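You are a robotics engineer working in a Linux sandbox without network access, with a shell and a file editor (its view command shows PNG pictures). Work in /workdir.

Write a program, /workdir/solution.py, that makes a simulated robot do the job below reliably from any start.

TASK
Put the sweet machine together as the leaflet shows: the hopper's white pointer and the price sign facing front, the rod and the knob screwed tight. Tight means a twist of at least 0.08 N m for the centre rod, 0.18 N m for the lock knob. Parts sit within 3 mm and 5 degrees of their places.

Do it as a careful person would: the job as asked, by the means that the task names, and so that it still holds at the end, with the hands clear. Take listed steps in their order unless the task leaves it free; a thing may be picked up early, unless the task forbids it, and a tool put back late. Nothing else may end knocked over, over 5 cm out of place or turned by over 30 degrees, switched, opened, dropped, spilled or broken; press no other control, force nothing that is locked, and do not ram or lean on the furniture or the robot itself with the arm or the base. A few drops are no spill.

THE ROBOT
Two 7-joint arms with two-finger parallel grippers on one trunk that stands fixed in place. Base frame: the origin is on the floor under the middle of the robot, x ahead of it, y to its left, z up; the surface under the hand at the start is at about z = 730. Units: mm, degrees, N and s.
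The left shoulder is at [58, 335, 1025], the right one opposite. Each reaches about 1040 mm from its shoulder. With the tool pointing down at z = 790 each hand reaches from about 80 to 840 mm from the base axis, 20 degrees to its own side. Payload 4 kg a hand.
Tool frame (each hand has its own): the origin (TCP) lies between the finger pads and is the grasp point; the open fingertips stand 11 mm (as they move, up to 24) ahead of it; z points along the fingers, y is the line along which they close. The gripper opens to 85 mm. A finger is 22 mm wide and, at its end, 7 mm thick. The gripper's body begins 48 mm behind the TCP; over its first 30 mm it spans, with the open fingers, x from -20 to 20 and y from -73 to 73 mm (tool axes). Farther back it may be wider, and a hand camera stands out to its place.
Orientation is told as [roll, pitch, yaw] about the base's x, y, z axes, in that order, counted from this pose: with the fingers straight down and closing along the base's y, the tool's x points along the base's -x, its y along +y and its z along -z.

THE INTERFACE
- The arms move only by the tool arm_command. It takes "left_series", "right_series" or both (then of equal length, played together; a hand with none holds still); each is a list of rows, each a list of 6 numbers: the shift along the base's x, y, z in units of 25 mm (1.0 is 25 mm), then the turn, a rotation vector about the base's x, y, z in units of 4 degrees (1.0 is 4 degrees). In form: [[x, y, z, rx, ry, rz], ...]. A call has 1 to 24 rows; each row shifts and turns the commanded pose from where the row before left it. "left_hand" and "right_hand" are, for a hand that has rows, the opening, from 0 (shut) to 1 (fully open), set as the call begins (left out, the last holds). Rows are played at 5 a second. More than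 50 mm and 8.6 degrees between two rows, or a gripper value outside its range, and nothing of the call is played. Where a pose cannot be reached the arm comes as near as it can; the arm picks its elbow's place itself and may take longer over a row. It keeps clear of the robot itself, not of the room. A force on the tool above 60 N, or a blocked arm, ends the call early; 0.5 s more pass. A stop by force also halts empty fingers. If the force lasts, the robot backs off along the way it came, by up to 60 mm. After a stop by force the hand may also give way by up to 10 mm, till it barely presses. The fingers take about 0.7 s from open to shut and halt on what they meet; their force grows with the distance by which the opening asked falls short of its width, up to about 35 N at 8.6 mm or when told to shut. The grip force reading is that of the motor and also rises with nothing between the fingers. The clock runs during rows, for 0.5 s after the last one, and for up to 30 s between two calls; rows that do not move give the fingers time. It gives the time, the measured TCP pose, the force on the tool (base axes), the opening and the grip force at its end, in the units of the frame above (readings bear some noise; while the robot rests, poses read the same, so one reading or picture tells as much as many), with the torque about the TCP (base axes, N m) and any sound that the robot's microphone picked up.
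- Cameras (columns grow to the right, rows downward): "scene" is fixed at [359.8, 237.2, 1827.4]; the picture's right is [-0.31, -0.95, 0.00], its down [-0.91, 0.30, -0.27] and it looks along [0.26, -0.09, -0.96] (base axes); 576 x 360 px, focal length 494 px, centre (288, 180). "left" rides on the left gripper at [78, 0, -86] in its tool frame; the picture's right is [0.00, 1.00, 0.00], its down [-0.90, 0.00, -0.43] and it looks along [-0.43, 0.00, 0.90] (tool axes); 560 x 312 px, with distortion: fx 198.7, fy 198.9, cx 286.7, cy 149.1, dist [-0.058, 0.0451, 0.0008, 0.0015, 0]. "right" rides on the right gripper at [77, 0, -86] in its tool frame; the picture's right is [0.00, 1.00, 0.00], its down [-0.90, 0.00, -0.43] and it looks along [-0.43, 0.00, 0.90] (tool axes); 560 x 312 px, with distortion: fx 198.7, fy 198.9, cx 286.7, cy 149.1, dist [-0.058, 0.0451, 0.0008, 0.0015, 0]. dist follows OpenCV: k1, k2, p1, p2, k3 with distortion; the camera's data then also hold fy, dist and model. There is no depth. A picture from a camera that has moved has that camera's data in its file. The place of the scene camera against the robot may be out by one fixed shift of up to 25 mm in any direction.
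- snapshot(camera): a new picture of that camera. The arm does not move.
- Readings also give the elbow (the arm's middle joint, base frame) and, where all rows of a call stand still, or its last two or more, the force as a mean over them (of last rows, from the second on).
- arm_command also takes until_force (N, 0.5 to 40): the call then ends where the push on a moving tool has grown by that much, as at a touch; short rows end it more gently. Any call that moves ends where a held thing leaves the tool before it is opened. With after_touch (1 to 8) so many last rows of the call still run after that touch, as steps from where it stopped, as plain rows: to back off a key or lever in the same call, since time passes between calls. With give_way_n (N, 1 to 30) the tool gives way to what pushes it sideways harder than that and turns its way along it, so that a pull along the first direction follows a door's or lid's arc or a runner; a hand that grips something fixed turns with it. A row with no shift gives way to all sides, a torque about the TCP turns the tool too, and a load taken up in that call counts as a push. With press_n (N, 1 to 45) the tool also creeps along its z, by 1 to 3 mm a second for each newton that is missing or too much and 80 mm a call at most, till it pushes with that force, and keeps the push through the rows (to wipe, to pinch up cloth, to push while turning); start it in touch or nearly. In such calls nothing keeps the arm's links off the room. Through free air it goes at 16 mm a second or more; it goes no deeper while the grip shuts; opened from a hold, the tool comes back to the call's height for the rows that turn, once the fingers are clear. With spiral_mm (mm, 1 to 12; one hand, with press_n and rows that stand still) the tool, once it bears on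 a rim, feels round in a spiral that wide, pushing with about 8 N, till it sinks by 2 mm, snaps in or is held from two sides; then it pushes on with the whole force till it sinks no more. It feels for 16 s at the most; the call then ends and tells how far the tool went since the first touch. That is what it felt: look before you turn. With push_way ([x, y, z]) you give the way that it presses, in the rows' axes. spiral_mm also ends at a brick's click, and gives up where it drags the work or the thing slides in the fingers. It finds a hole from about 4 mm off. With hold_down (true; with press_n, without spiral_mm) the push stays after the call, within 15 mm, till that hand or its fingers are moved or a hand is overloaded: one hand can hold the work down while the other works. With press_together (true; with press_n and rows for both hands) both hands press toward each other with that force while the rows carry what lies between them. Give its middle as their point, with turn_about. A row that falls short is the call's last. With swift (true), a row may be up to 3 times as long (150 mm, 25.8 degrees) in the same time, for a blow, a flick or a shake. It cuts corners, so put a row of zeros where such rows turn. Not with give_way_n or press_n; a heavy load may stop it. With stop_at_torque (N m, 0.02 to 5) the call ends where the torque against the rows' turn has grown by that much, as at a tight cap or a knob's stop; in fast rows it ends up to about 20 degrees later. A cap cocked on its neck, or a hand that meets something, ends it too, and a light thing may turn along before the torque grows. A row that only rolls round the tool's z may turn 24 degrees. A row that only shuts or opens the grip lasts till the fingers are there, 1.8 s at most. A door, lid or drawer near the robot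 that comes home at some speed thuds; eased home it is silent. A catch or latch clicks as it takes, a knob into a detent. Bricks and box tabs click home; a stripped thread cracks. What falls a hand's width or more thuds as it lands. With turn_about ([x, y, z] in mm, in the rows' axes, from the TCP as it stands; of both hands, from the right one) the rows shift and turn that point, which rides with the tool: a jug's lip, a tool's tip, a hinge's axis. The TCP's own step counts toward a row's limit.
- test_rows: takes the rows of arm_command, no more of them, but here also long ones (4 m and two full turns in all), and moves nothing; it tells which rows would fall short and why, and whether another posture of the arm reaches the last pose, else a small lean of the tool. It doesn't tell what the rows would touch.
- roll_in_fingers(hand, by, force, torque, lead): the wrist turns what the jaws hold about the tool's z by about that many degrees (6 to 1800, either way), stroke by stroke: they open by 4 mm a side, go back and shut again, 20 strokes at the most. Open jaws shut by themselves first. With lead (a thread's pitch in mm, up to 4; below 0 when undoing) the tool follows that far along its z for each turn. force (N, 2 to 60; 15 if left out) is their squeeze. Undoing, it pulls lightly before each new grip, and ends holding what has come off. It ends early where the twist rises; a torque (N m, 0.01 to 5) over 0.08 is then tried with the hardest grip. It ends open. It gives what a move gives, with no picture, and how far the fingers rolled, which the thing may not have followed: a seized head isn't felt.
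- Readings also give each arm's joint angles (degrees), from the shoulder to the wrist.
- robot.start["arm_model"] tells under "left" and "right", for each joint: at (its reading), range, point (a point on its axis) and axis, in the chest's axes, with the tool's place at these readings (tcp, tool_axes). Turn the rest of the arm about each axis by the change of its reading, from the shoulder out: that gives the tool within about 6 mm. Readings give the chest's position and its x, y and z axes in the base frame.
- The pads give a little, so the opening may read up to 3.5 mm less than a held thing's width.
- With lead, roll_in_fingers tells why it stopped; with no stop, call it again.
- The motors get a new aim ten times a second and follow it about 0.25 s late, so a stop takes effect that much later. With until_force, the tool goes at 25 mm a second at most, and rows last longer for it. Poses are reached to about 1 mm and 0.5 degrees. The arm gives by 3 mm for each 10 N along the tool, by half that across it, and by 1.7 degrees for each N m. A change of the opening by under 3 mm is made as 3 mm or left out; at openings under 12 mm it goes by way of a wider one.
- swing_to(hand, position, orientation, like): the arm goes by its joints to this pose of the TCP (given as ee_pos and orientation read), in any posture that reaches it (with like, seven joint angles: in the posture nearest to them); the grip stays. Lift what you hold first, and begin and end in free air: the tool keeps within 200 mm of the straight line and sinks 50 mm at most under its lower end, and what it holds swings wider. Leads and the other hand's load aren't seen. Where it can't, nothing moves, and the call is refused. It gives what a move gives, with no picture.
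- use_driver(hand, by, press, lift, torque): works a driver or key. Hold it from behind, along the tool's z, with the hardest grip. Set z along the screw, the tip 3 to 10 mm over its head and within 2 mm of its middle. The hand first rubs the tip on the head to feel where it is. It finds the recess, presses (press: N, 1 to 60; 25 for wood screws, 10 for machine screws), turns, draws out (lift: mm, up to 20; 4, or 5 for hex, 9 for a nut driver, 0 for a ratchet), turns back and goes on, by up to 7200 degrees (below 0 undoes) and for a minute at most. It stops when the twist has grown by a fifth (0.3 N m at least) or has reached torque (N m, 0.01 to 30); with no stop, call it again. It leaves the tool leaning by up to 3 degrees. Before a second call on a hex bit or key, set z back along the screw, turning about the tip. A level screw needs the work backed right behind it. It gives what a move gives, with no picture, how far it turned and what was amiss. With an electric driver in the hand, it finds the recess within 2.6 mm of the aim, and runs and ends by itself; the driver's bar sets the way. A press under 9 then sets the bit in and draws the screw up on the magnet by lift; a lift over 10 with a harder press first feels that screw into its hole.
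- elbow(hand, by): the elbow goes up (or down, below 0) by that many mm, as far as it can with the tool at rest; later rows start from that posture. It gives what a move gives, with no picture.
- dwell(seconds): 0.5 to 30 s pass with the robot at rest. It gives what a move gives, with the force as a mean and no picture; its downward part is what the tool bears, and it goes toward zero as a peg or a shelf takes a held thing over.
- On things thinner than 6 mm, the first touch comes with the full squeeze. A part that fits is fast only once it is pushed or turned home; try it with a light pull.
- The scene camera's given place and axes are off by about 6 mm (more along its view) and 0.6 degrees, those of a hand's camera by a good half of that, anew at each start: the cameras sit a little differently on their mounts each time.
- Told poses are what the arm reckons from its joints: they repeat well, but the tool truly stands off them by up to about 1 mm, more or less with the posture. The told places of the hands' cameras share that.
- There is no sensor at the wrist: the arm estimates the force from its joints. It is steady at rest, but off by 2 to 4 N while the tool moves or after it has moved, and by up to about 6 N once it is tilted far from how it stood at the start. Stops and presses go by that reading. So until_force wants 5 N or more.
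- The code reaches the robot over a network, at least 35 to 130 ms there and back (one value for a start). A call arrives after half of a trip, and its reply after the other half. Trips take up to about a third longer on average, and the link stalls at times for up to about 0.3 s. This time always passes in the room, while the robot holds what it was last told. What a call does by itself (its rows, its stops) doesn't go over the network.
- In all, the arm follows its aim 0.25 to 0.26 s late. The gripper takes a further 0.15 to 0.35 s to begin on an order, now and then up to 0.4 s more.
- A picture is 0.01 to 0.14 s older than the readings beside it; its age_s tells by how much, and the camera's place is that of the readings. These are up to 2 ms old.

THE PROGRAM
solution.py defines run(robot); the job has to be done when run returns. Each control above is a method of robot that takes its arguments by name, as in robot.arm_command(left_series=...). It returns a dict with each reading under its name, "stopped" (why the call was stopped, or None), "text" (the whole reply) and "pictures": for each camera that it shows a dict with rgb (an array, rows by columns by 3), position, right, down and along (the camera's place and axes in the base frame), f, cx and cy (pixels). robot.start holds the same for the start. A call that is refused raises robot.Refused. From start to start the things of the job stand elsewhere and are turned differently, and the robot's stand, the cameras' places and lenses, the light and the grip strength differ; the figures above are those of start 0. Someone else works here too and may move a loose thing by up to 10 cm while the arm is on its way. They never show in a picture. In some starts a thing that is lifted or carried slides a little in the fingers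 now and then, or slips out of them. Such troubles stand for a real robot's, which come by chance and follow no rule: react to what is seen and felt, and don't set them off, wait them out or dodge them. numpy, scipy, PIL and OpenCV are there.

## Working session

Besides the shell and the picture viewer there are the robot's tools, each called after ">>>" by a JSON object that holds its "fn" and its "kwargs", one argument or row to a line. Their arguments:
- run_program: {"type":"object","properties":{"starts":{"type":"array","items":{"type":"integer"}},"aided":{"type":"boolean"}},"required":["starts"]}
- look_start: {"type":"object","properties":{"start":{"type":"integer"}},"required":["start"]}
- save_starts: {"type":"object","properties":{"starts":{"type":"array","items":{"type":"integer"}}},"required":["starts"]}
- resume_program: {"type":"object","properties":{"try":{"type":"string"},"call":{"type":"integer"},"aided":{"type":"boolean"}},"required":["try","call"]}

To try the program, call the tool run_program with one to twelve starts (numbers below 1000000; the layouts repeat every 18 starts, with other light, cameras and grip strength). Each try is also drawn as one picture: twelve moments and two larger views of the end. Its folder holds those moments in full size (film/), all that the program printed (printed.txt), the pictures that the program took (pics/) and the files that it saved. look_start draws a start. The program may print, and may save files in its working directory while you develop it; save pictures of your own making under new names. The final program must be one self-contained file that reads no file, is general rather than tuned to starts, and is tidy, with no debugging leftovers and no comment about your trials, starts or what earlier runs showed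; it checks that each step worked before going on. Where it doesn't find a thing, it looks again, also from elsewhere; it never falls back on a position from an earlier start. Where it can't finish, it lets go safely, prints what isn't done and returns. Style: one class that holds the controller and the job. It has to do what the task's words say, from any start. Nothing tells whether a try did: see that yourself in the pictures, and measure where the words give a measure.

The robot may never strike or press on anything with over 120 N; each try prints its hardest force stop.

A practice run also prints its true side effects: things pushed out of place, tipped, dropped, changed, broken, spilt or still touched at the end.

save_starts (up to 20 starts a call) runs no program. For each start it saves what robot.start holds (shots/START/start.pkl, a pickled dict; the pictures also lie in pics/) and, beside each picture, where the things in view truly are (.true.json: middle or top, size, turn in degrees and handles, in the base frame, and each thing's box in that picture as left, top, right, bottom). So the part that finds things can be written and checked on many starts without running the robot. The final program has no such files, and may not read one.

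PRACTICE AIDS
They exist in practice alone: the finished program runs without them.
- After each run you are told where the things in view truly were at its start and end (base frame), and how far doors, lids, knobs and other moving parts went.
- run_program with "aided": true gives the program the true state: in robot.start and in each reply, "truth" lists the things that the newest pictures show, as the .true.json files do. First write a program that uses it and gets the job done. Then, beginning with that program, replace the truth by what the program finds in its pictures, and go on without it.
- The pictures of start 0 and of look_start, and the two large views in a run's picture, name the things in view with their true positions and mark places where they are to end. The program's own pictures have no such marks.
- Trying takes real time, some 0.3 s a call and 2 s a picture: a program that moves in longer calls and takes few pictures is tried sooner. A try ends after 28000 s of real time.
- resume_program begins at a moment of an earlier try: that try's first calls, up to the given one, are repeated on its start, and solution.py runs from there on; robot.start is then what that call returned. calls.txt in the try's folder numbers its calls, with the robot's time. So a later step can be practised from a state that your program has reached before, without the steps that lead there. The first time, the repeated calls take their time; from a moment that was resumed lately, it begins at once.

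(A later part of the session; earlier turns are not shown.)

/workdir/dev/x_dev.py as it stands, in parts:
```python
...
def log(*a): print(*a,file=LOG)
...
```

>>> {"fn": "run_program", "kwargs": {
  "starts": [10000,11009,12001,13010,11014,12008],
  "aided": true
}}

```text
start 10000: the program ran to its end; ended at 1743 s after 978 calls; force stops 0; side effects: none; picture: runs/021_start10000/film.png
truly, at the start (base frame, mm): sweet machine base middle [666.0, 25.0, 805.0], turned -95.0 degrees; coin box middle [655.0, -439.0, 770.0], turned 180.0 degrees; catch dish middle [497.0, -57.0, 737.0], turned 108.0 degrees; chute plate middle [599.0, -180.0, 739.0], turned 101.0 degrees; coin plate middle [500.0, -152.0, 739.0], turned 19.0 degrees; price sign middle [549.0, -303.0, 768.0], turned -83.0 degrees; hopper middle [678.0, 346.0, 750.0], turned -73.0 degrees; dosing wheel middle [750.0, -348.0, 741.0], turned -22.0 degrees; stirrer middle [477.0, 89.0, 738.0], turned -84.0 degrees; large ring middle [609.0, 537.0, 738.0], turned -13.0 degrees; globe middle [680.0, 206.0, 777.0], turned -91.0 degrees; small ring middle [531.0, 372.0, 737.0], turned -67.0 degrees; domed lid middle [830.0, -161.0, 743.0], turned -91.0 degrees; centre rod middle [602.0, -297.0, 789.0], turned -83.0 degrees; lock knob middle [512.0, 8.0, 740.0], turned -91.0 degrees; parts block middle [529.0, -306.0, 743.0], turned -83.0 degrees
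truly, at the end (base frame, mm): sweet machine base middle [666.0, 25.0, 805.0], turned -95.0 degrees; coin box middle [777.0, 54.0, 761.0], turned 4.0 degrees; catch dish middle [669.0, -25.0, 747.0], turned -127.0 degrees; chute plate middle [565.0, -60.0, 739.0], turned -164.0 degrees; coin plate middle [460.0, -165.0, 739.0], turned -59.0 degrees; price sign middle [549.0, -303.0, 768.0], turned -83.0 degrees; hopper middle [678.0, 346.0, 750.0], turned -73.0 degrees; dosing wheel middle [750.0, -348.0, 741.0], turned -22.0 degrees; stirrer middle [477.0, 89.0, 738.0], turned -84.0 degrees; large ring middle [609.0, 537.0, 738.0], turned -13.0 degrees; globe middle [680.0, 206.0, 777.0], turned -91.0 degrees; small ring middle [531.0, 372.0, 737.0], turned -67.0 degrees; domed lid middle [830.0, -160.0, 743.0], turned -90.0 degrees; centre rod middle [602.0, -297.0, 789.0], turned -83.0 degrees; lock knob middle [512.0, 8.0, 740.0], turned -91.0 degrees; clothes peg middle [550.0, -680.0, 728.0], turned -70.0 degrees
tilt 154/28
catch dish: there is no way to go on with it; trying again
FAILED catch dish too many troubles
coin box: DROP; trying again
  found coin box 851 -238 746 err [0.2, -1.3, 0.6] dyaw -0 tilt 90/90
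coin box: the left hand does not get there; trying again
coin box: the left hand does not get there; trying again
  found coin box 777 54 762 err [0.0, -0.3, -0.6] dyaw -0 tilt 90/90
coin box: there is no way to go on with it; trying again
  found coin box 777 54 762 err [-0.0, -0.3, -0.4] dyaw 0 tilt 90/90
coin box: there is no way to go on with it; trying again
  found coin box 777 54 762 err [-0.6, -0.5, -0.2] dyaw 0 tilt 90/90
coin box: there is no way to go on with it; trying again
FAILED coin box too many troubles
chute plate: DROP; trying again
  found chute plate 567 -106 739 err [0.0, -0.2, -0.8] dyaw -1 tilt 40/38
chute plate: the left hand does not get there; trying again
chute plate: the left hand does not get there; trying again
chute plate: the left hand does not get there; trying again
chute plate: the left hand does not get there; trying again
chute plate: the left hand does not get there; trying again
FAILED chute plate too many troubles
price sign: there is no way to go on with it; trying again
  found price sign 549 -303 768 err [1.0, -1.2, 0.1] dyaw 180 tilt 180/0
price sign: there is no way to go on with it; trying again
  found price sign 549 -303 768 err [1.0, -0.9, 0.1] dyaw -180 tilt 180/0
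price sign: there is no way to go on with it; trying again
  found price sign 549 -303 768 err [1.1, -1.0, -0.0] dyaw -180 tilt 180/0
price sign: there is no way to go on with it; trying again
  found price sign 549 -303 768 err [1.0, -0.9, -0.0] dyaw -180 tilt 180/0
price sign: there is no way to go on with it; trying again
  found price sign 549 -303 768 err [1.1, -1.0, 0.1] dyaw 180 tilt 180/0
price sign: there is no way to go on with it; trying again
FAILED price sign too many troubles
coin plate: DROP; trying again
  found coin plate 739 -220 739 err [0.5, -0.1, -0.8] dyaw -1 tilt 53/53
coin plate: the left hand does not get there; trying again
coin plate: the left hand does not get there; trying again
  found coin plate 607 58 751 err [-0.8, -0.4, -3.9] dyaw 0 tilt 117/119
coin plate: the left hand does not get there; trying again
coin plate: the left hand does not get there; trying again
coin plate: the left hand does not get there; trying again
FAILED coin plate too many troubles
The sweet machine is together.
pecks {} pics 155 cpu 202

start 11009: the program ran to its end; ended at 814 s after 479 calls; force stops 0; side effects: none; picture: runs/021_start11009/film.png
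truly, at the start (base frame, mm): sweet machine base middle [522.0, -187.0, 805.0], turned -180.0 degrees; coin box middle [406.0, -309.0, 770.0], turned -174.0 degrees; catch dish middle [328.0, -220.0, 737.0], turned -144.0 degrees; chute plate middle [319.0, -539.0, 739.0], turned -158.0 degrees; coin plate middle [556.0, -382.0, 739.0], turned -145.0 degrees; price sign middle [437.0, -465.0, 768.0], turned -90.0 degrees; hopper middle [649.0, 272.0, 750.0], turned -92.0 degrees; dosing wheel middle [624.0, -542.0, 741.0], turned -109.0 degrees; stirrer middle [312.0, 194.0, 738.0], turned 110.0 degrees; large ring middle [470.0, 237.0, 738.0], turned -166.0 degrees; globe middle [471.0, 32.0, 777.0], turned 89.0 degrees; small ring middle [299.0, -6.0, 737.0], turned 88.0 degrees; domed lid middle [708.0, -421.0, 743.0], turned 106.0 degrees; centre rod middle [490.0, -465.0, 789.0], turned -90.0 degrees; lock knob middle [321.0, -113.0, 740.0], turned 73.0 degrees; parts block middle [417.0, -465.0, 743.0], turned -90.0 degrees
truly, at the end (base frame, mm): sweet machine base middle [522.0, -187.0, 805.0], turned -180.0 degrees; coin box middle [406.0, -309.0, 770.0], turned -174.0 degrees; catch dish middle [328.0, -220.0, 737.0], turned -144.0 degrees; chute plate middle [319.0, -539.0, 739.0], turned -158.0 degrees; coin plate middle [556.0, -382.0, 739.0], turned -145.0 degrees; price sign middle [437.0, -465.0, 768.0], turned -90.0 degrees; hopper middle [649.0, 272.0, 750.0], turned -93.0 degrees; dosing wheel middle [611.0, -525.0, 741.0], turned 47.0 degrees; stirrer middle [312.0, 194.0, 738.0], turned 110.0 degrees; large ring middle [470.0, 237.0, 738.0], turned -166.0 degrees; globe middle [471.0, 32.0, 777.0], turned 89.0 degrees; small ring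 middle [299.0, -6.0, 737.0], turned 88.0 degrees; domed lid middle [708.0, -421.0, 743.0], turned 106.0 degrees; centre rod middle [562.0, 104.0, 737.0], turned 144.0 degrees; lock knob middle [321.0, -113.0, 740.0], turned 73.0 degrees; red tape gun middle [461.0, 569.0, 759.0], turned 10.0 degrees
truly, parts that move: delivery box right wall turns from 90 (shut) to 0 (open) degrees: 2 at the start, 2 to 2 on the way, 2 at the end
FAILED hopper list index out of range
dosing wheel: DROP; trying again
  found dosing wheel 708 442 741 err [-0.5, 0.1, -0.0] dyaw 18 tilt 180/180
stirrer: the right hand does not get there; trying again
stirrer: the right hand does not get there; trying again
stirrer: the right hand does not get there; trying again
stirrer: the right hand does not get there; trying again
stirrer: the right hand does not get there; trying again
stirrer: the right hand does not get there; trying again
FAILED stirrer too many troubles
large ring: the right hand does not get there; trying again
large ring: the right hand does not get there; trying again
large ring: the right hand does not get there; trying again
large ring: the right hand does not get there; trying again
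large ring: the right hand does not get there; trying again
large ring: the right hand does not get there; trying again
FAILED large ring too many troubles
centre rod: DROP; trying again
  found centre rod 597 -409 737 err [0.4, 0.4, -0.2] dyaw -0 tilt 90/90
The sweet machine is together.
pecks {} pics 66 cpu 77

start 12001: the program ran to its end; ended at 1574 s after 931 calls; force stops 0; side effects: sm top ring on the floor; picture: runs/021_start12001/film.png
truly, at the start (base frame, mm): sweet machine base middle [605.0, -92.0, 805.0], turned 149.0 degrees; coin box middle [520.0, -250.0, 770.0], turned -26.0 degrees; catch dish middle [434.0, 196.0, 737.0], turned -103.0 degrees; chute plate middle [648.0, -337.0, 739.0], turned -117.0 degrees; coin plate middle [382.0, -152.0, 739.0], turned -88.0 degrees; price sign middle [537.0, -415.0, 768.0], turned -90.0 degrees; hopper middle [661.0, 256.0, 750.0], turned 12.0 degrees; dosing wheel middle [532.0, -511.0, 741.0], turned -2.0 degrees; stirrer middle [420.0, -55.0, 738.0], turned 78.0 degrees; large ring middle [501.0, 390.0, 738.0], turned -133.0 degrees; globe middle [640.0, 111.0, 777.0], turned -89.0 degrees; small ring middle [503.0, 88.0, 737.0], turned -82.0 degrees; domed lid middle [767.0, -424.0, 743.0], turned -135.0 degrees; centre rod middle [590.0, -415.0, 789.0], turned -90.0 degrees; lock knob middle [454.0, -131.0, 740.0], turned 76.0 degrees; parts block middle [517.0, -415.0, 743.0], turned -90.0 degrees
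truly, at the end (base frame, mm): sweet machine base middle [605.0, -93.0, 805.0], turned 149.0 degrees; coin box middle [520.0, -250.0, 770.0], turned -26.0 degrees; catch dish middle [434.0, 196.0, 737.0], turned -103.0 degrees; chute plate middle [643.0, -336.0, 739.0], turned -108.0 degrees; coin plate middle [382.0, -152.0, 739.0], turned -88.0 degrees; price sign middle [536.0, -415.0, 768.0], turned -90.0 degrees; hopper middle [621.0, -124.0, 839.0], turned 149.0 degrees; dosing wheel middle [532.0, -511.0, 741.0], turned -2.0 degrees; stirrer middle [420.0, -55.0, 738.0], turned 78.0 degrees; large ring middle [616.0, -130.0, 839.0], turned 93.0 degrees; globe middle [618.0, -130.0, 894.0], turned -138.0 degrees; domed lid middle [711.0, -341.0, 743.0], turned -152.0 degrees; centre rod middle [618.0, -130.0, 923.0], turned 148.0 degrees; lock knob middle [454.0, -131.0, 740.0], turned 76.0 degrees; parts block middle [516.0, -415.0, 743.0], turned -90.0 degrees; red tape gun middle [561.0, 619.0, 759.0], turned 10.0 degrees
hopper: it slipped from the fingers; trying again
  found hopper 657 244 750 err [1.4, -0.8, 0.2] dyaw -0 tilt 0/0
large ring: it slipped from the fingers; trying again
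  found large ring 520 346 738 err [1.5, -0.6, -0.7] dyaw 0 tilt 0/0
globe: no free way for the right hand; trying again
  found globe 728 -48 784 err [1.0, -1.2, -1.0] dyaw 0 tilt 169/169
small ring: DROP; trying again
  found small ring 503 88 737 
FAILED small ring the small ring is not found
domed lid: the right hand does not get there; trying again
domed lid: the right hand does not get there; trying again
  found domed lid 767 -424 743 err [0.2, 0.4, 0.4] dyaw 0 tilt 0/0
domed lid: the right hand does not get there; trying again
  found domed lid 767 -424 743 err [-56.2, 83.1, 0.5] dyaw 0 tilt 0/0
domed lid: the right hand does not get there; trying again
domed lid: the right hand does not get there; trying again
domed lid: the right hand does not get there; trying again
FAILED domed lid too many troubles
lock knob: the right hand does not get there; trying again
lock knob: the right hand does not get there; trying again
lock knob: the right hand does not get there; trying again
lock knob: the right hand does not get there; trying again
lock knob: the right hand does not get there; trying again
lock knob: the right hand does not get there; trying again
FAILED lock knob too many troubles
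The sweet machine is together.
pecks {'hopper': 4, 'globe': 3} pics 139 cpu 147

start 13010: the program ran to its end; ended at 2245 s after 1205 calls; force stops 0; side effects: sm knob on the floor; picture: runs/021_start13010/film.png
truly, at the start (base frame, mm): sweet machine base middle [577.0, -129.0, 805.0], turned 180.0 degrees; coin box middle [529.0, -511.0, 770.0], turned -13.0 degrees; catch dish middle [499.0, -296.0, 737.0], turned 22.0 degrees; chute plate middle [394.0, -517.0, 739.0], turned 105.0 degrees; coin plate middle [665.0, -449.0, 739.0], turned -8.0 degrees; price sign middle [529.0, -412.0, 768.0], turned -89.0 degrees; hopper middle [704.0, 264.0, 750.0], turned -33.0 degrees; dosing wheel middle [828.0, -450.0, 741.0], turned 173.0 degrees; stirrer middle [433.0, -54.0, 738.0], turned 5.0 degrees; large ring middle [502.0, 300.0, 738.0], turned 45.0 degrees; globe middle [637.0, 76.0, 777.0], turned 88.0 degrees; small ring middle [454.0, 151.0, 737.0], turned -31.0 degrees; domed lid middle [597.0, -311.0, 743.0], turned 90.0 degrees; centre rod middle [582.0, -412.0, 789.0], turned -89.0 degrees; lock knob middle [453.0, -181.0, 740.0], turned -171.0 degrees; parts block middle [509.0, -413.0, 743.0], turned -89.0 degrees
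truly, at the end (base frame, mm): sweet machine base middle [577.0, -129.0, 805.0], turned 180.0 degrees; coin box middle [529.0, -511.0, 770.0], turned -13.0 degrees; catch dish middle [499.0, -296.0, 737.0], turned 22.0 degrees; chute plate middle [394.0, -517.0, 739.0], turned 105.0 degrees; coin plate middle [665.0, -449.0, 739.0], turned -8.0 degrees; price sign middle [529.0, -412.0, 768.0], turned -89.0 degrees; hopper middle [704.0, 264.0, 750.0], turned -33.0 degrees; dosing wheel middle [828.0, -450.0, 741.0], turned 173.0 degrees; stirrer middle [433.0, -54.0, 738.0], turned 5.0 degrees; large ring middle [502.0, 300.0, 738.0], turned 45.0 degrees; globe middle [646.0, 82.0, 777.0], turned 83.0 degrees; small ring middle [454.0, 151.0, 737.0], turned -31.0 degrees; domed lid middle [597.0, -311.0, 743.0], turned 90.0 degrees; centre rod middle [592.0, 106.0, 737.0], turned 172.0 degrees; lock knob middle [259.0, -195.0, 10.0], turned -89.0 degrees; parts block middle [509.0, -413.0, 743.0], turned -89.0 degrees
price sign: there is no way to go on with it; trying again
  found price sign 529 -412 768 err [-0.4, -1.0, 0.2] dyaw 179 tilt 180/0
price sign: there is no way to go on with it; trying again
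  found price sign 529 -412 768 err [-0.7, -0.9, -0.0] dyaw 180 tilt 180/0
price sign: there is no way to go on with it; trying again
  found price sign 529 -412 768 err [-0.4, -1.1, 0.2] dyaw 179 tilt 180/0
price sign: there is no way to go on with it; trying again
  found price sign 529 -412 768 err [-0.5, -1.1, 0.1] dyaw -180 tilt 180/0
price sign: there is no way to go on with it; trying again
  found price sign 529 -412 768 err [-0.4, -1.1, 0.0] dyaw -180 tilt 180/0
price sign: there is no way to go on with it; trying again
FAILED price sign too many troubles
centre rod: DROP; trying again
  found globe 646 82 777 err [-0.3, -0.4, 0.6] dyaw -0 tilt 0/0
  found centre rod 592 106 737 err [-0.3, -1.0, -0.1] dyaw 0 tilt 91/90
centre rod: there is no way to go on with it; trying again
  found centre rod 592 106 737 err [0.4, -0.8, -0.2] dyaw -0 tilt 91/90
centre rod: there is no way to go on with it; trying again
  found centre rod 592 106 737 err [0.3, -1.2, 0.4] dyaw -0 tilt 90/90
centre rod: there is no way to go on with it; trying again
  found centre rod 592 106 737 err [0.7, -0.5, -0.9] dyaw 0 tilt 89/90
centre rod: there is no way to go on with it; trying again
  found centre rod 592 106 737 err [0.1, -1.1, -0.9] dyaw 0 tilt 89/90
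centre rod: there is no way to go on with it; trying again
FAILED centre rod too many troubles
lock knob: DROP; trying again
  found lock knob 259 -195 10 err [508.6, 305.7, 734.5] dyaw 0 tilt 90/0
lock knob: there is no way to go on with it; trying again
  found lock knob 259 -195 10 err [767.9, 362.3, 734.5] dyaw 0 tilt 90/0
lock knob: there is no way to go on with it; trying again
  found lock knob 259 -195 10 err [766.7, 343.0, 734.5] dyaw 0 tilt 90/0
lock knob: there is no way to go on with it; trying again
  found lock knob 259 -195 10 
FAILED lock knob the lock knob is not found
The sweet machine is together.
pecks {} pics 326 cpu 335

start 11014: the program ran to its end; ended at 974 s after 574 calls; force stops 0; side effects: none; picture: runs/021_start11014/film.png
truly, at the start (base frame, mm): sweet machine base middle [629.0, -80.0, 805.0], turned -6.0 degrees; coin box middle [481.0, -346.0, 770.0], turned 100.0 degrees; catch dish middle [433.0, -250.0, 737.0], turned 14.0 degrees; chute plate middle [769.0, -525.0, 739.0], turned 31.0 degrees; coin plate middle [533.0, -207.0, 739.0], turned 130.0 degrees; price sign middle [576.0, -462.0, 768.0], turned -97.0 degrees; hopper middle [676.0, 342.0, 750.0], turned -56.0 degrees; dosing wheel middle [866.0, -313.0, 741.0], turned -159.0 degrees; stirrer middle [478.0, 15.0, 738.0], turned 14.0 degrees; large ring middle [492.0, 323.0, 738.0], turned -104.0 degrees; globe middle [675.0, 114.0, 777.0], turned -93.0 degrees; small ring middle [487.0, 187.0, 737.0], turned -64.0 degrees; domed lid middle [633.0, -323.0, 743.0], turned 149.0 degrees; centre rod middle [629.0, -469.0, 789.0], turned -97.0 degrees; lock knob middle [484.0, -99.0, 740.0], turned 42.0 degrees; parts block middle [557.0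, -460.0, 743.0], turned -97.0 degrees
truly, at the end (base frame, mm): sweet machine base middle [629.0, -80.0, 805.0], turned -6.0 degrees; coin box middle [481.0, -346.0, 770.0], turned 100.0 degrees; catch dish middle [433.0, -250.0, 737.0], turned 14.0 degrees; chute plate middle [769.0, -525.0, 739.0], turned 31.0 degrees; coin plate middle [533.0, -207.0, 739.0], turned 130.0 degrees; price sign middle [576.0, -462.0, 768.0], turned -97.0 degrees; hopper middle [675.0, 343.0, 750.0], turned -57.0 degrees; dosing wheel middle [680.0, 346.0, 753.0], turned 99.0 degrees; stirrer middle [705.0, -181.0, 738.0], turned 59.0 degrees; large ring middle [492.0, 323.0, 738.0], turned -103.0 degrees; globe middle [675.0, 114.0, 777.0], turned -93.0 degrees; small ring middle [487.0, 187.0, 737.0], turned -64.0 degrees; domed lid middle [633.0, -323.0, 743.0], turned 149.0 degrees; centre rod middle [739.0, -418.0, 737.0], turned 102.0 degrees; lock knob middle [484.0, -99.0, 740.0], turned 42.0 degrees; parts block middle [557.0, -460.0, 743.0], turned -97.0 degrees
FAILED hopper list index out of range
dosing wheel: DROP; trying again
  found dosing wheel 719 -358 741 err [-0.5, 0.2, 0.4] dyaw 15 tilt 180/180
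stirrer: DROP; trying again
  found stirrer 705 -181 738 err [0.1, 0.9, -0.2] dyaw -0 tilt 0/0
stirrer: the right hand does not get there; trying again
stirrer: the right hand does not get there; trying again
stirrer: the right hand does not get there; trying again
stirrer: the right hand does not get there; trying again
stirrer: the right hand does not get there; trying again
FAILED stirrer too many troubles
FAILED large ring list index out of range
centre rod: DROP; trying again
  found centre rod 737 -408 737 err [0.1, 0.4, -0.1] dyaw 0 tilt 90/90
centre rod: the fingers miss it; trying again
  found centre rod 737 -411 737 err [0.2, 0.1, 0.0] dyaw -0 tilt 90/90
centre rod: the fingers miss it; trying again
  found centre rod 738 -416 737 err [0.5, -2.5, 0.2] dyaw 0 tilt 90/90
centre rod: the right hand does not get there; trying again
  found centre rod 739 -418 737 err [0.2, 0.9, 0.2] dyaw 0 tilt 89/90
centre rod: the right hand does not get there; trying again
centre rod: the right hand does not get there; trying again
FAILED centre rod too many troubles
The sweet machine is together.
pecks {} pics 77 cpu 89

start 12008: the program ran to its end; ended at 922 s after 522 calls; force stops 0; side effects: none; picture: runs/021_start12008/film.png
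truly, at the start (base frame, mm): sweet machine base middle [572.0, 54.0, 805.0], turned -178.0 degrees; coin box middle [413.0, -96.0, 770.0], turned -150.0 degrees; catch dish middle [331.0, -134.0, 737.0], turned 87.0 degrees; chute plate middle [535.0, -425.0, 739.0], turned 68.0 degrees; coin plate middle [375.0, -355.0, 738.0], turned -175.0 degrees; price sign middle [454.0, -298.0, 768.0], turned -97.0 degrees; hopper middle [605.0, 401.0, 750.0], turned 31.0 degrees; dosing wheel middle [614.0, -330.0, 741.0], turned -132.0 degrees; stirrer middle [368.0, 104.0, 738.0], turned -97.0 degrees; large ring middle [419.0, 366.0, 738.0], turned -173.0 degrees; globe middle [578.0, 227.0, 777.0], turned -78.0 degrees; small ring middle [430.0, 234.0, 737.0], turned -115.0 degrees; domed lid middle [614.0, -159.0, 743.0], turned 55.0 degrees; centre rod middle [507.0, -304.0, 789.0], turned -97.0 degrees; lock knob middle [439.0, 101.0, 740.0], turned 84.0 degrees; parts block middle [434.0, -295.0, 743.0], turned -97.0 degrees
truly, at the end (base frame, mm): sweet machine base middle [573.0, 55.0, 805.0], turned -178.0 degrees; coin box middle [413.0, -96.0, 770.0], turned -150.0 degrees; catch dish middle [331.0, -134.0, 737.0], turned 87.0 degrees; chute plate middle [535.0, -425.0, 739.0], turned 68.0 degrees; coin plate middle [375.0, -355.0, 738.0], turned -175.0 degrees; price sign middle [454.0, -298.0, 768.0], turned -97.0 degrees; hopper middle [604.0, 38.0, 839.0], turned -178.0 degrees; dosing wheel middle [614.0, -330.0, 741.0], turned -132.0 degrees; stirrer middle [368.0, 104.0, 738.0], turned -97.0 degrees; large ring middle [603.0, 30.0, 839.0], turned 98.0 degrees; globe middle [571.0, 370.0, 785.0], turned 74.0 degrees; small ring middle [430.0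, 234.0, 737.0], turned -115.0 degrees; domed lid middle [614.0, -159.0, 743.0], turned 55.0 degrees; centre rod middle [603.0, 31.0, 923.0], turned -5.0 degrees; lock knob middle [477.0, 270.0, 745.0], turned 27.0 degrees; clothes peg middle [450.0, -680.0, 728.0], turned -70.0 degrees
globe: it slipped from the fingers; trying again
  found globe 578 227 777 
globe: no free way for the left hand; trying again
  found globe 578 227 777 
globe: no free way for the left hand; trying again
  found globe 578 227 777 
globe: no free way for the left hand; trying again
  found globe 578 227 777 
globe: no free way for the left hand; trying again
  found globe 578 227 777 
globe: no free way for the left hand; trying again
FAILED globe too many troubles
small ring: no free way for the left hand; trying again
small ring: no free way for the left hand; trying again
small ring: no free way for the left hand; trying again
small ring: no free way for the left hand; trying again
small ring: no free way for the left hand; trying again
small ring: no free way for the left hand; trying again
FAILED small ring too many troubles
domed lid: no free way for the left hand; trying again
domed lid: no free way for the left hand; trying again
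domed lid: no free way for the left hand; trying again
domed lid: no free way for the left hand; trying again
domed lid: no free way for the left hand; trying again
domed lid: no free way for the left hand; trying again
FAILED domed lid too many troubles
lock knob: no free way for the left hand; trying again
lock knob: no free way for the left hand; trying again
lock knob: no free way for the left hand; trying again
lock knob: no free way for the left hand; trying again
lock knob: no free way for the left hand; trying again
lock knob: DROP; trying again
FAILED lock knob too many troubles
The sweet machine is together.
pecks {} pics 61 cpu 67
```

```bash
cd /workdir; for r in 021_start10000 021_start11009 021_start12001 021_start11014; do echo "== $r"; n=$(grep -n -m1 "does not get there" runs/$r/log.txt | cut -d: -f1); head -$n runs/$r/log.txt | grep -v -E "refine|badge|CONFIRM|CAND" | tail -11 | sed -E 's/, /,/g; s/ F\[[^]]*\] M\[[^]]*\]//' | cut -c1-250; done
```

```text
== 021_start10000
   #416 t=792.1 l arm_c n=1 {'left_hand': 0.61} -> [575.4,-68.1,816.9] o=64.8 q=[59,53,40,78,138,-47,-160]  
   #417 t=794.7 l arm_c n=10 {'until_force': 25} -> [576.3,-68.0,856.6] o=64.8 q=[60,51,43,76,139,-51,-162]  
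   #418 t=796.3 l arm_c n=5  -> [575.2,-67.8,926.2] o=64.8 q=[62,47,48,71,141,-61,-164]  
   #419 t=797.6 l elbow n=0 {'hand': 'left','by': 200} -> [575.2,-67.9,926.3] o=64.8 q=[56,44,35,70,152,-57,-171]  {'left hand out of reach,approached as far as the arm can': 'row 1'}
   #420 t=801.8 l arm_c n=23  -> [702.6,28.9,1029.4] o=64.8 q=[45,65,103,37,93,-101,-175]  {'left hand out of reach,approached as far as the arm can': 'row 15 (row 15: joint 7 at its end (1 is at the shoulder); short by 15.0 mm and 2.0 degrees)'}
   #421 t=802.8 l elbow n=0 {'hand': 'left','by': 200} -> [702.6,29.0,1029.8] o=64.8 q=[45,65,103,37,93,-101,-175]  {'left hand out of reach,approached as far as the arm can': 'row 1'}
   #422 t=804.3 l arm_c n=8  -> [724.1,42.9,978.9] o=64.8 q=[44,70,101,39,93,-97,-175]  {'left hand out of reach,approached as far as the arm can': 'row 4 (row 4: joint 7 at its end (1 is at the shoulder); short by 10.0 mm and 1.0 degrees)'}
   #423 t=805.1 l elbow n=0 {'hand': 'left','by': 200} -> [724.0,42.7,979.4] o=64.8 q=[44,69,101,40,93,-97,-175]  {'left hand out of reach,approached as far as the arm can': 'row 1'}
   #424 t=806.2 l arm_c n=7  -> [724.1,42.6,980.6] o=64.8 q=[44,69,99,39,96,-96,-175]  {'left hand out of reach,approached as far as the arm can': 'row 2 (row 2: joint 7 at its end (1 is at the shoulder); short by 4.0 mm and 1.0 degrees)'}
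   #425 t=807.1 l elbow n=0 {'hand': 'left','by': 200} -> [724.0,42.6,980.4] o=64.8 q=[44,69,99,39,95,-96,-175]  {'left hand out of reach,approached as far as the arm can': 'row 1'}
TROUBLE <run_path>.Trouble: the left hand does not get there
== 021_start11009
   #241 t=473.4 r arm_c n=1 {'right_hand': 0.42} -> [615.4,-525.4,767.5] o=35.6 q=[148,-69,145,50,33,83,-3]  
   #242 t=476.0 r arm_c n=10 {'until_force': 15} -> [628.3,-527.6,815.2] o=35.6 q=[149,-67,143,43,33,90,-1]  
PLAN stirrer right legs 1  w 22 call 242
   #243 t=480.5 r arm_c n=16  -> [456.2,-135.9,929.4] o=35.6 q=[163,-44,112,93,35,74,36]  
   #244 t=482.3 r arm_c n=15  -> [408.6,-27.6,929.8] o=35.6 q=[175,-57,93,92,53,85,35]  {'right hand out of reach,approached as far as the arm can': 'row 4 (row 4: joint 1 at its end (1 is at the shoulder); short by 12.0 mm and 3.0 degrees)'}
   #245 t=483.2 r elbow n=0 {'hand': 'right','by': 200} -> [408.7,-27.5,929.9] o=35.6 q=[175,-57,93,92,52,84,35]  {'right hand out of reach,approached as far as the arm can': 'row 1'}
   #246 t=484.0 r arm_c n=9  -> [408.7,-26.6,929.9] o=35.6 q=[175,-57,94,92,52,84,35]  {'right hand out of reach,approached as far as the arm can': 'row 1 (row 1: joint 1 at its end (1 is at the shoulder); short by 32.0 mm and 7.0 degrees)'}
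   #247 t=484.9 r elbow n=0 {'hand': 'right','by': 200} -> [408.6,-26.6,929.9] o=35.6 q=[175,-57,94,92,52,84,35]  {'right hand out of reach,approached as far as the arm can': 'row 1'}
   #248 t=485.7 r arm_c n=9  -> [408.9,-25.6,928.9] o=35.6 q=[175,-57,93,92,53,84,35]  {'right hand out of reach,approached as far as the arm can': 'row 1 (row 1: joint 1 at its end (1 is at the shoulder); short by 32.0 mm and 7.0 degrees)'}
   #249 t=486.6 r elbow n=0 {'hand': 'right','by': 200} -> [408.9,-25.6,929.0] o=35.6 q=[175,-57,93,92,53,84,35]  {'right hand out of reach,approached as far as the arm can': 'row 1'}
TROUBLE <run_path>.Trouble: the right hand does not get there
== 021_start12001
   #737 t=1304.9 r arm_c n=1 {'right_hand': 0.21} -> [766.1,-424.9,772.5] o=30.8 q=[2,69,35,43,143,-69,-157]  
   #738 t=1307.5 r arm_c n=10 {'until_force': 25} -> [766.9,-424.1,813.1] o=30.8 q=[2,67,36,41,143,-74,-158]  
   #739 t=1312.3 r arm_c n=19  -> [675.7,-323.7,1079.8] o=30.8 q=[33,37,62,65,145,-75,-158]  
   #740 t=1318.2 r arm_c n=19  -> [527.0,10.0,1079.3] o=30.8 q=[94,98,138,95,107,-74,-175]  
   #741 t=1319.5 r arm_c n=17  -> [518.7,24.0,1080.0] o=30.8 q=[81,107,162,94,93,-94,-175]  {'right hand out of reach,approached as far as the arm can': 'row 2 (row 2: joint 7 at its end (1 is at the shoulder); short by 18.0 mm and 2.0 degrees)'}
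   #742 t=1320.4 r elbow n=0 {'hand': 'right','by': 200} -> [518.3,23.9,1080.1] o=30.8 q=[82,107,162,94,93,-94,-175]  {'right hand out of reach,approached as far as the arm can': 'row 1'}
   #743 t=1321.2 r arm_c n=13  -> [517.8,24.8,1076.9] o=30.8 q=[80,108,165,94,92,-96,-175]  {'right hand out of reach,approached as far as the arm can': 'row 1 (row 1: joint 7 at its end (1 is at the shoulder); short by 17.0 mm and 1.0 degrees)'}
   #744 t=1322.2 r elbow n=0 {'hand': 'right','by': 200} -> [517.6,24.8,1076.8] o=30.8 q=[83,107,160,94,94,-92,-175]  {'right hand out of reach,approached as far as the arm can': 'row 1'}
   #745 t=1323.0 r arm_c n=13  -> [517.1,25.7,1073.8] o=30.8 q=[83,108,160,94,94,-92,-175]  {'right hand out of reach,approached as far as the arm can': 'row 1 (row 1: joint 7 at its end (1 is at the shoulder); short by 16.0 mm and 1.0 degrees)'}
   #746 t=1323.9 r elbow n=0 {'hand': 'right','by': 200} -> [517.2,25.6,1074.0] o=30.8 q=[83,108,160,94,94,-92,-175]  {'right hand out of reach,approached as far as the arm can': 'row 1'}
TROUBLE <run_path>.Trouble: the right hand does not get there
== 021_start11014
   #286 t=534.9 r arm_c n=17  -> [707.0,-240.0,981.2] o=85.2 q=[-20,79,-119,56,-89,-103,175]  {'right hand out of reach,approached as far as the arm can': 'row 1 (row 1: joint 7 at its end (1 is at the shoulder); short by 6.0 mm and 7.0 degrees)'}
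   #287 t=535.7 r elbow n=0 {'hand': 'right','by': 200} -> [707.0,-240.1,981.2] o=85.2 q=[-20,79,-119,56,-89,-103,175]  {'right hand out of reach,approached as far as the arm can': 'row 1'}
DECIDE stirrer True err [0.1,0.9,-0.2] dyaw -0 tilt 0/0
PLAN stirrer right legs 1  w 22 call 287
   #288 t=537.2 r arm_c n=9  -> [707.0,-240.2,979.3] o=85.2 q=[-20,79,-119,56,-89,-102,175]  {'right hand out of reach,approached as far as the arm can': 'row 1 (row 1: joint 7 at its end (1 is at the shoulder); short by 18.0 mm and 6.0 degrees)'}
   #289 t=538.1 r elbow n=0 {'hand': 'right','by': 200} -> [707.0,-240.0,979.4] o=85.2 q=[-20,79,-119,56,-89,-102,175]  {'right hand out of reach,approached as far as the arm can': 'row 1'}
   #290 t=538.9 r arm_c n=9  -> [706.3,-240.8,978.4] o=85.2 q=[-20,79,-119,57,-89,-102,174]  {'right hand out of reach,approached as far as the arm can': 'row 1 (row 1: joint 7 at its end (1 is at the shoulder); short by 17.0 mm and 6.0 degrees)'}
   #291 t=539.8 r elbow n=0 {'hand': 'right','by': 200} -> [706.3,-240.7,978.3] o=85.2 q=[-20,79,-119,57,-89,-102,175]  {'right hand out of reach,approached as far as the arm can': 'row 1'}
   #292 t=540.6 r arm_c n=9  -> [706.8,-241.0,975.4] o=85.2 q=[-20,79,-119,56,-89,-103,175]  {'right hand out of reach,approached as far as the arm can': 'row 1 (row 1: joint 7 at its end (1 is at the shoulder); short by 17.0 mm and 6.0 degrees)'}
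   #293 t=541.5 r elbow n=0 {'hand': 'right','by': 200} -> [706.8,-241.0,975.8] o=85.2 q=[-20,79,-119,56,-89,-103,175]  {'right hand out of reach,approached as far as the arm can': 'row 1'}
TROUBLE <run_path>.Trouble: the right hand does not get there
```

```bash
cd /workdir && cat > tmp/q.py <<'EOF'
import re,sys,glob
for r in sys.argv[1:]:
    L=open(f'runs/{r}/log.txt').read().split('\n'); last={}; ctx=''
    for i,l in enumerate(L):
        if l.startswith(('PLAN','INJECT','TROUBLE')): ctx=l[:50]
        m=re.match(r'   #(\d+) t=\S+ (\w) (\w+) n=(\d+).*-> (\[[^]]*\]).*q=(\[[^]]*\])',l)
        if not m: continue
        q=eval(m[6]); h=m[2]; bad=q[1]<-15 or q[5]<0 or abs(q[2])>75 or abs(q[4])>110
        if bad and h in last and not last[h][0]: print(r[4:],ctx,'#'+m[1],h,'n',m[4],last[h][1],last[h][2],'->',[int(x) for x in eval(m[5])],q)
        last[h]=(bad,[int(x) for x in eval(m[5])],q)
EOF
python tmp/q.py $(cd runs; ls -d 018* 019* 020* 021*) | sed 's/, /,/g' | cut -c1-200
```

```text
start0 PLAN centre rod right legs 1 drop 0 call 491 #588 r n 3 [693,75,945] [15,58,-55,53,61,65,-40] -> [696,74,945] [10,70,-76,32,52,79,39]
start0 PLAN centre rod right legs 1 drop 0 call 491 #598 r n 3 [693,76,945] [16,58,-54,54,60,64,-40] -> [696,73,945] [10,70,-76,32,51,79,39]
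start0 PLAN centre rod right legs 1 drop 0 call 491 #603 r n 3 [693,75,945] [15,58,-55,53,61,64,-40] -> [696,73,945] [10,70,-77,33,53,78,38]
start0 PLAN centre rod right legs 1 drop 0 call 491 #608 r n 3 [693,76,945] [15,59,-57,53,63,65,-40] -> [697,73,945] [10,71,-80,32,56,80,38]
start0 PLAN centre rod right legs 1 drop 0 call 491 #613 r n 3 [693,76,945] [16,58,-53,53,60,64,-40] -> [697,73,945] [10,70,-76,33,52,78,39]
start0 PLAN centre rod right legs 1 drop 0 call 491 #618 r n 3 [692,76,946] [15,58,-55,54,62,64,-41] -> [696,73,944] [10,71,-79,33,55,79,38]
start0 PLAN centre rod right legs 1 drop 0 call 491 #623 r n 3 [693,76,946] [15,59,-58,53,64,66,-41] -> [697,73,945] [10,71,-80,32,56,80,38]
start0 PLAN centre rod right legs 1 drop 0 call 491 #628 r n 3 [693,75,945] [14,60,-60,54,66,66,-41] -> [696,73,945] [10,72,-81,31,57,80,38]
start0 PLAN centre rod right legs 1 drop 0 call 491 #633 r n 3 [693,75,944] [15,59,-57,54,63,65,-41] -> [697,73,944] [9,71,-78,33,54,78,38]
start0 PLAN centre rod right legs 1 drop 0 call 491 #638 r n 3 [693,75,944] [15,59,-58,54,64,65,-41] -> [696,73,944] [10,71,-80,33,56,79,37]
start0 PLAN centre rod right legs 1 drop 0 call 491 #643 r n 3 [693,76,944] [14,60,-60,53,66,67,-42] -> [696,73,943] [9,71,-80,33,56,79,38]
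start0 PLAN centre rod right legs 1 drop 0 call 491 #648 r n 3 [693,75,944] [14,60,-61,54,67,67,-42] -> [697,73,944] [9,72,-83,33,58,80,38]
start0 PLAN centre rod right legs 1 drop 0 call 491 #653 r n 3 [693,75,944] [15,59,-58,54,64,66,-41] -> [696,73,943] [10,71,-79,32,55,80,38]
start0 PLAN centre rod right legs 1 drop 0 call 491 #658 r n 3 [693,75,944] [15,58,-55,53,61,64,-40] -> [696,73,943] [9,70,-76,33,53,78,38]
start0 PLAN centre rod right legs 1 drop 0 call 491 #663 r n 3 [693,75,943] [15,59,-56,54,63,65,-41] -> [696,73,943] [10,71,-78,32,54,79,39]
start0 PLAN centre rod right legs 1 drop 0 call 491 #670 r n 3 [693,76,942] [15,60,-58,53,64,66,-41] -> [696,73,942] [9,71,-79,33,55,79,38]
start0 PLAN centre rod right legs 1 drop 0 call 491 #677 r n 3 [693,76,942] [15,60,-60,53,66,67,-42] -> [696,73,943] [10,72,-82,33,58,80,37]
start0 PLAN centre rod right legs 1 drop 0 call 491 #684 r n 3 [693,76,942] [14,61,-63,53,68,68,-42] -> [696,73,943] [9,72,-83,33,59,80,37]
start0 PLAN centre rod right legs 1 drop 0 call 491 #691 r n 3 [693,75,943] [14,61,-64,54,69,68,-43] -> [696,73,943] [9,72,-83,33,59,80,37]
start0 PLAN centre rod right legs 1 drop 0 call 491 #698 r n 3 [693,75,942] [13,62,-66,53,72,70,-43] -> [696,72,942] [9,73,-86,33,62,81,37]
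start0 PLAN centre rod right legs 1 drop 0 call 491 #705 r n 3 [693,75,942] [13,63,-67,53,72,70,-43] -> [696,73,943] [10,73,-87,33,64,81,36]
start0 PLAN centre rod right legs 1 drop 0 call 491 #712 r n 3 [693,75,941] [13,63,-69,53,74,71,-44] -> [696,74,941] [10,74,-88,33,64,82,36]
start0 PLAN centre rod right legs 1 drop 0 call 491 #719 r n 3 [693,75,941] [12,64,-71,54,76,72,-44] -> [696,73,942] [9,74,-89,33,65,82,36]
start0 PLAN centre rod right legs 1 drop 0 call 491 #726 r n 3 [693,76,942] [12,65,-73,53,78,73,-44] -> [697,73,942] [10,74,-91,33,67,83,36]
start0 PLAN centre rod right legs 1 drop 0 call 491 #736 r n 24 [693,76,982] [14,63,-74,49,77,77,-41] -> [675,76,1025] [27,63,-76,26,82,95,128]
start0 PLAN lock knob left legs 1 drop 0 call 858 #943 l n 6 [696,82,997] [26,56,45,33,-51,96,79] -> [693,76,997] [46,60,76,39,-51,92,-41]
start0 PLAN lock knob left legs 1 drop 0 call 858 #948 l n 6 [696,81,996] [26,56,47,34,-53,96,79] -> [693,75,996] [46,61,78,39,-53,93,-41]
start0 PLAN lock knob left legs 1 drop 0 call 858 #953 l n 6 [696,81,996] [27,56,50,34,-55,96,80] -> [692,75,996] [46,62,80,38,-55,94,-40]
start0 PLAN lock knob left legs 1 drop 0 call 858 #958 l n 6 [696,82,995] [27,57,52,34,-57,97,80] -> [693,75,995] [46,62,80,39,-55,94,-40]
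start0 PLAN lock knob left legs 1 drop 0 call 858 #968 l n 6 [696,80,995] [28,57,54,35,-58,97,81] -> [693,75,995] [46,62,81,38,-56,95,-40]
start0 PLAN lock knob left legs 1 drop 0 call 858 #978 l n 6 [696,81,995] [28,57,54,34,-58,97,80] -> [693,75,995] [46,62,82,39,-56,94,-40]
start0 PLAN lock knob left legs 1 drop 0 call 858 #988 l n 6 [696,81,994] [29,58,57,34,-61,98,81] -> [693,76,994] [46,63,85,38,-59,96,-40]
start0 PLAN lock knob left legs 1 drop 0 call 858 #998 l n 6 [696,81,995] [29,58,58,35,-62,98,82] -> [693,75,995] [47,63,86,40,-60,95,-38]
start0 PLAN lock knob left legs 1 drop 0 call 858 #1008 l n 6 [696,81,994] [29,58,60,34,-63,99,81] -> [692,75,994] [46,64,86,39,-60,96,-39]
start0 PLAN lock knob left legs 1 drop 0 call 858 #1020 l n 6 [696,80,992] [29,59,63,34,-66,100,82] -> [693,74,994] [47,64,88,39,-62,96,-39]
start0 PLAN lock knob left legs 1 drop 0 call 858 #1030 l n 6 [696,81,993] [29,59,63,34,-67,100,82] -> [693,75,993] [47,64,89,39,-63,97,-39]
start5 PLAN centre rod left legs 1 drop 0 call 892 #937 l n 6 [717,91,947] [1,53,-23,49,-4,68,63] -> [714,85,947] [52,67,82,46,-50,82,-49]
start5 PLAN centre rod left legs 1 drop 0 call 892 #942 l n 6 [716,92,947] [24,54,41,51,-57,80,85] -> [714,84,948] [52,67,82,45,-49,83,-49]
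start5 PLAN centre rod left legs 1 drop 0 call 892 #947 l n 6 [717,90,947] [25,54,42,50,-58,81,85] -> [714,84,947] [52,68,83,46,-50,83,-49]
start5 PLAN centre rod left legs 1 drop 0 call 892 #952 l n 6 [717,90,947] [25,54,43,51,-59,81,86] -> [714,84,947] [52,68,83,46,-50,83,-49]
start5 PLAN centre rod left legs 1 drop 0 call 892 #959 l n 6 [717,90,947] [26,55,45,51,-61,82,86] -> [714,85,946] [52,68,84,46,-51,83,-48]
start5 PLAN centre rod left legs 1 drop 0 call 892 #964 l n 6 [717,90,946] [26,55,45,51,-61,82,86] -> [714,84,945] [52,68,84,46,-52,84,-48]
start5 PLAN centre rod left legs 1 drop 0 call 892 #969 l n 6 [717,91,945] [26,56,47,50,-63,84,86] -> [714,84,946] [52,69,86,46,-54,84,-47]
start5 PLAN centre rod left legs 1 drop 0 call 892 #974 l n 6 [717,90,945] [27,56,48,51,-64,84,86] -> [715,84,945] [52,69,87,46,-54,84,-47]
start5 PLAN centre rod left legs 1 drop 0 call 892 #979 l n 6 [716,91,945] [27,56,50,52,-65,84,87] -> [714,84,945] [52,69,87,46,-54,85,-48]
start5 PLAN centre rod left legs 1 drop 0 call 892 #984 l n 6 [717,91,945] [26,55,45,51,-61,82,86] -> [714,84,945] [52,68,84,46,-52,84,-48]
start5 PLAN centre rod left legs 1 drop 0 call 892 #989 l n 6 [717,90,944] [26,56,47,51,-62,83,86] -> [715,84,944] [52,69,85,46,-53,83,-48]
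start5 PLAN centre rod left legs 1 drop 0 call 892 #994 l n 6 [717,91,944] [27,56,48,51,-63,83,87] -> [714,84,945] [52,69,86,46,-53,84,-48]
start5 PLAN centre rod left legs 1 drop 0 call 892 #999 l n 6 [717,90,943] [27,56,49,52,-64,83,87] -> [715,85,944] [52,69,86,46,-53,84,-48]
start5 PLAN centre rod left legs 1 drop 0 call 892 #1004 l n 6 [717,90,943] [27,56,50,51,-65,84,88] -> [714,84,943] [52,69,86,46,-54,84,-48]
start5 PLAN centre rod left legs 1 drop 0 call 892 #1014 l n 6 [717,91,943] [28,56,51,51,-66,84,88] -> [714,85,943] [52,69,87,46,-55,84,-47]
start5 PLAN centre rod left legs 1 drop 0 call 892 #1024 l n 6 [716,90,942] [28,57,52,52,-67,84,88] -> [714,84,942] [52,70,89,46,-56,85,-47]
start5 PLAN centre rod left legs 1 drop 0 call 892 #1034 l n 6 [717,90,942] [28,57,54,52,-68,86,88] -> [714,84,942] [52,71,90,46,-57,85,-47]
start5 PLAN centre rod left legs 1 drop 0 call 892 #1044 l n 6 [716,90,941] [29,58,55,52,-69,86,88] -> [714,83,942] [52,70,89,46,-57,85,-47]
start5 PLAN centre rod left legs 1 drop 0 call 892 #1054 l n 6 [717,89,942] [29,57,55,52,-70,86,88] -> [714,84,941] [52,70,90,46,-57,85,-47]
start5 PLAN centre rod left legs 1 drop 0 call 892 #1064 l n 6 [717,87,942] [29,58,55,52,-70,85,88] -> [714,84,941] [52,70,89,46,-56,85,-47]
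start5 PLAN centre rod left legs 1 drop 0 call 892 #1074 l n 6 [717,86,941] [29,58,55,52,-70,85,88] -> [714,84,941] [53,71,91,48,-58,84,-46]
start5 PLAN centre rod left legs 1 drop 0 call 892 #1084 l n 6 [716,90,941] [29,58,56,52,-69,86,88] -> [714,83,941] [52,71,90,46,-57,86,-47]
start1 PLAN centre rod right legs 1  w 14 call 516 #742 r n 24 [590,-75,979] [5,51,-53,55,38,89,-47] -> [604,-83,1026] [3,57,-77,46,57,103,99]
start1 PLAN lock knob right legs 1  w 29.6 call 872 #992 r n 12 [590,-76,992] [12,44,-31,54,20,85,-88] -> [588,-75,992] [0,58,-77,56,57,97,132]
start1 PLAN lock knob right legs 1  w 29.6 call 872 #1012 r n 12 [589,-74,992] [11,45,-33,55,22,85,-90] -> [589,-75,992] [0,59,-79,55,59,99,132]
start1 PLAN lock knob right legs 1  w 29.6 call 872 #1030 r n 12 [590,-76,991] [10,45,-35,55,23,85,-90] -> [589,-75,991] [0,59,-80,55,60,99,132]
start5 PLAN centre rod left legs 1  w 14 call 629 #672 l n 6 [716,90,948] [2,52,-20,49,-7,67,64] -> [714,84,948] [52,66,79,46,-46,81,-50]
start5 PLAN centre rod left legs 1  w 14 call 629 #679 l n 6 [716,91,948] [23,53,36,50,-54,79,84] -> [712,85,948] [52,66,79,47,-46,81,-49]
start5 PLAN centre rod left legs 1  w 14 call 629 #684 l n 6 [715,91,947] [23,53,37,51,-55,80,85] -> [713,85,946] [52,66,79,46,-46,81,-50]
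start5 PLAN centre rod left legs 1  w 14 call 629 #689 l n 6 [716,91,947] [24,53,38,51,-56,80,85] -> [712,84,947] [52,67,80,46,-47,82,-49]
start5 PLAN centre rod left legs 1  w 14 call 629 #694 l n 6 [716,91,947] [24,54,40,51,-57,80,85] -> [712,85,947] [52,67,81,46,-48,82,-49]
start5 PLAN centre rod left legs 1  w 14 call 629 #699 l n 6 [716,91,947] [24,54,41,51,-58,81,86] -> [713,85,947] [52,67,81,47,-49,82,-49]
start5 PLAN centre rod left legs 1  w 14 call 629 #704 l n 6 [716,91,947] [25,54,42,51,-59,81,86] -> [712,84,946] [52,67,83,46,-50,83,-49]
start5 PLAN centre rod left legs 1  w 14 call 629 #709 l n 6 [715,90,945] [25,54,43,51,-60,81,86] -> [713,84,945] [53,68,83,47,-50,82,-48]
start5 PLAN centre rod left legs 1  w 14 call 629 #714 l n 6 [716,91,945] [25,55,44,51,-60,82,86] -> [712,84,946] [52,68,83,47,-51,83,-48]
start5 PLAN centre rod left legs 1  w 14 call 629 #719 l n 6 [716,91,946] [26,55,44,51,-61,82,87] -> [713,85,945] [52,68,83,47,-50,82,-48]
start5 PLAN centre rod left legs 1  w 14 call 629 #724 l n 6 [715,90,945] [26,55,45,52,-61,82,86] -> [713,85,944] [52,68,85,47,-52,83,-48]
start5 PLAN centre rod left legs 1  w 14 call 629 #729 l n 6 [715,90,944] [26,55,47,51,-63,83,87] -> [713,84,945] [53,69,86,47,-53,83,-47]
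start5 PLAN centre rod left legs 1  w 14 call 629 #736 l n 6 [715,91,944] [27,55,47,52,-63,82,88] -> [713,85,944] [52,69,87,46,-54,84,-47]
start5 PLAN centre rod left legs 1  w 14 call 629 #741 l n 6 [716,91,944] [27,56,49,52,-65,84,88] -> [712,84,944] [53,69,87,47,-54,84,-47]
start5 PLAN centre rod left legs 1  w 14 call 629 #751 l n 6 [716,92,944] [27,56,51,52,-66,84,88] -> [712,85,943] [53,70,88,47,-55,84,-47]
start5 PLAN centre rod left legs 1  w 14 call 629 #761 l n 6 [715,91,943] [28,56,51,52,-66,85,88] -> [712,84,943] [53,70,89,47,-56,84,-46]
start5 PLAN centre rod left legs 1  w 14 call 629 #771 l n 6 [716,91,943] [28,57,52,52,-67,85,88] -> [712,84,943] [52,70,88,47,-56,85,-47]
start5 PLAN centre rod left legs 1  w 14 call 629 #781 l n 6 [715,90,943] [28,57,53,51,-67,86,88] -> [713,85,942] [53,70,88,48,-56,84,-46]
start9 PLAN centre rod right legs 1  w 14 call 524 #720 r n 6 [672,64,944] [34,61,-33,36,54,83,-81] -> [677,57,944] [8,71,-76,31,47,83,53]
start9 PLAN lock knob left legs 1  w 29.6 call 868 #1012 l n 6 [677,65,994] [32,57,55,32,-54,100,79] -> [674,62,994] [45,61,78,38,-57,97,-39]
start9 PLAN lock knob left legs 1  w 29.6 call 868 #1022 l n 6 [677,66,994] [32,57,55,33,-54,99,79] -> [675,62,993] [45,61,78,37,-58,98,-39]
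start9 PLAN lock knob left legs 1  w 29.6 call 868 #1032 l n 6 [677,66,993] [32,58,59,33,-57,100,79] -> [675,62,993] [45,62,81,37,-60,99,-39]
start9 PLAN lock knob left legs 1  w 29.6 call 868 #1042 l n 6 [677,65,993] [32,58,59,32,-58,101,79] -> [675,62,993] [45,62,82,38,-60,98,-38]
start4 PLAN globe right legs 2 HANDOVER w 75 call 1820 #1823 l n 16 [607,-145,1079] [6,38,-36,76,-26,30,-16] -> [524,-240,947] [-3,86,-84,97,-32,-19,-21]
start4 TROUBLE <run_path>.Trouble: DROP #2231 r n 5 [384,-43,897] [106,30,61,130,4,9,-74] -> [385,-43,980] [121,21,76,122,10,26,-74]
start7 PLAN coin box right legs 1  w 65 call 175 #191 r n 7 [517,-340,854] [12,33,15,100,-4,47,89] -> [518,-340,885] [-33,23,-31,132,-19,-7,111]
start7 PLAN centre rod left legs 2 HANDOVER w 14 call 257 #2583 l n 24 [420,520,1060] [-18,13,13,88,-3,78,4] -> [360,-140,921] [33,37,-46,128,131,51,-95]
start10000 PLAN catch dish left legs 1  w 48 call 121 #139 l n 20 [524,-59,1080] [18,21,-36,90,37,41,63] -> [565,-59,842] [44,72,0,120,165,101,-78]
start10000 PLAN coin box right legs 2  w 51.6 call 376 #377 r n 19 [713,-219,978] [2,50,-28,46,29,81,126] -> [805,-257,820] [-14,56,-24,86,-8,-2,29]
start10000 PLAN coin plate right legs 2  w 65 call 764 #779 r n 20 [505,-172,791] [-5,49,-6,94,-34,54,134] -> [699,-180,845] [61,60,53,105,-11,-7,91]
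start11009 PLAN dosing wheel right legs 1  w 22 call 142 #161 r n 20 [619,-319,930] [-7,29,0,94,-22,41,-11] -> [614,25,930] [30,34,-2,114,3,-26,81]
start11009 PLAN dosing wheel right legs 2 HANDOVER w 22 call  #211 l n 0 [311,-328,920] [12,86,-67,96,-102,18,153] -> [311,-328,921] [41,61,-9,97,-117,68,127]
start11014 PLAN stirrer right legs 1  w 22 call 241 #258 r n 20 [461,-43,930] [48,20,10,109,8,31,-17] -> [548,-131,929] [34,24,9,135,-9,-32,-138]
start12001 PLAN small ring right legs 1  w 7.1999999999999975 #556 r n 15 [474,59,800] [51,49,15,79,-14,53,-77] -> [579,268,855] [3,87,-71,84,-10,-14,-25]
start12008 TROUBLE <run_path>.Trouble: no free way for the le #401 l n 3 [533,530,1146] [-58,63,-72,30,-1,117,-95] -> [502,498,1165] [-66,59,-76,45,-3,110,-97]
start13010 TROUBLE <run_path>.Trouble: DROP #451 r n 19 [490,180,980] [91,56,25,91,85,59,-70] -> [420,-520,1058] [100,-27,104,89,26,83,-24]
start13010 TROUBLE <run_path>.Trouble: DROP #605 l n 13 [152,496,950] [-38,-5,32,131,-5,59,-46] -> [161,433,958] [-50,-17,-3,137,-1,59,-162]
```

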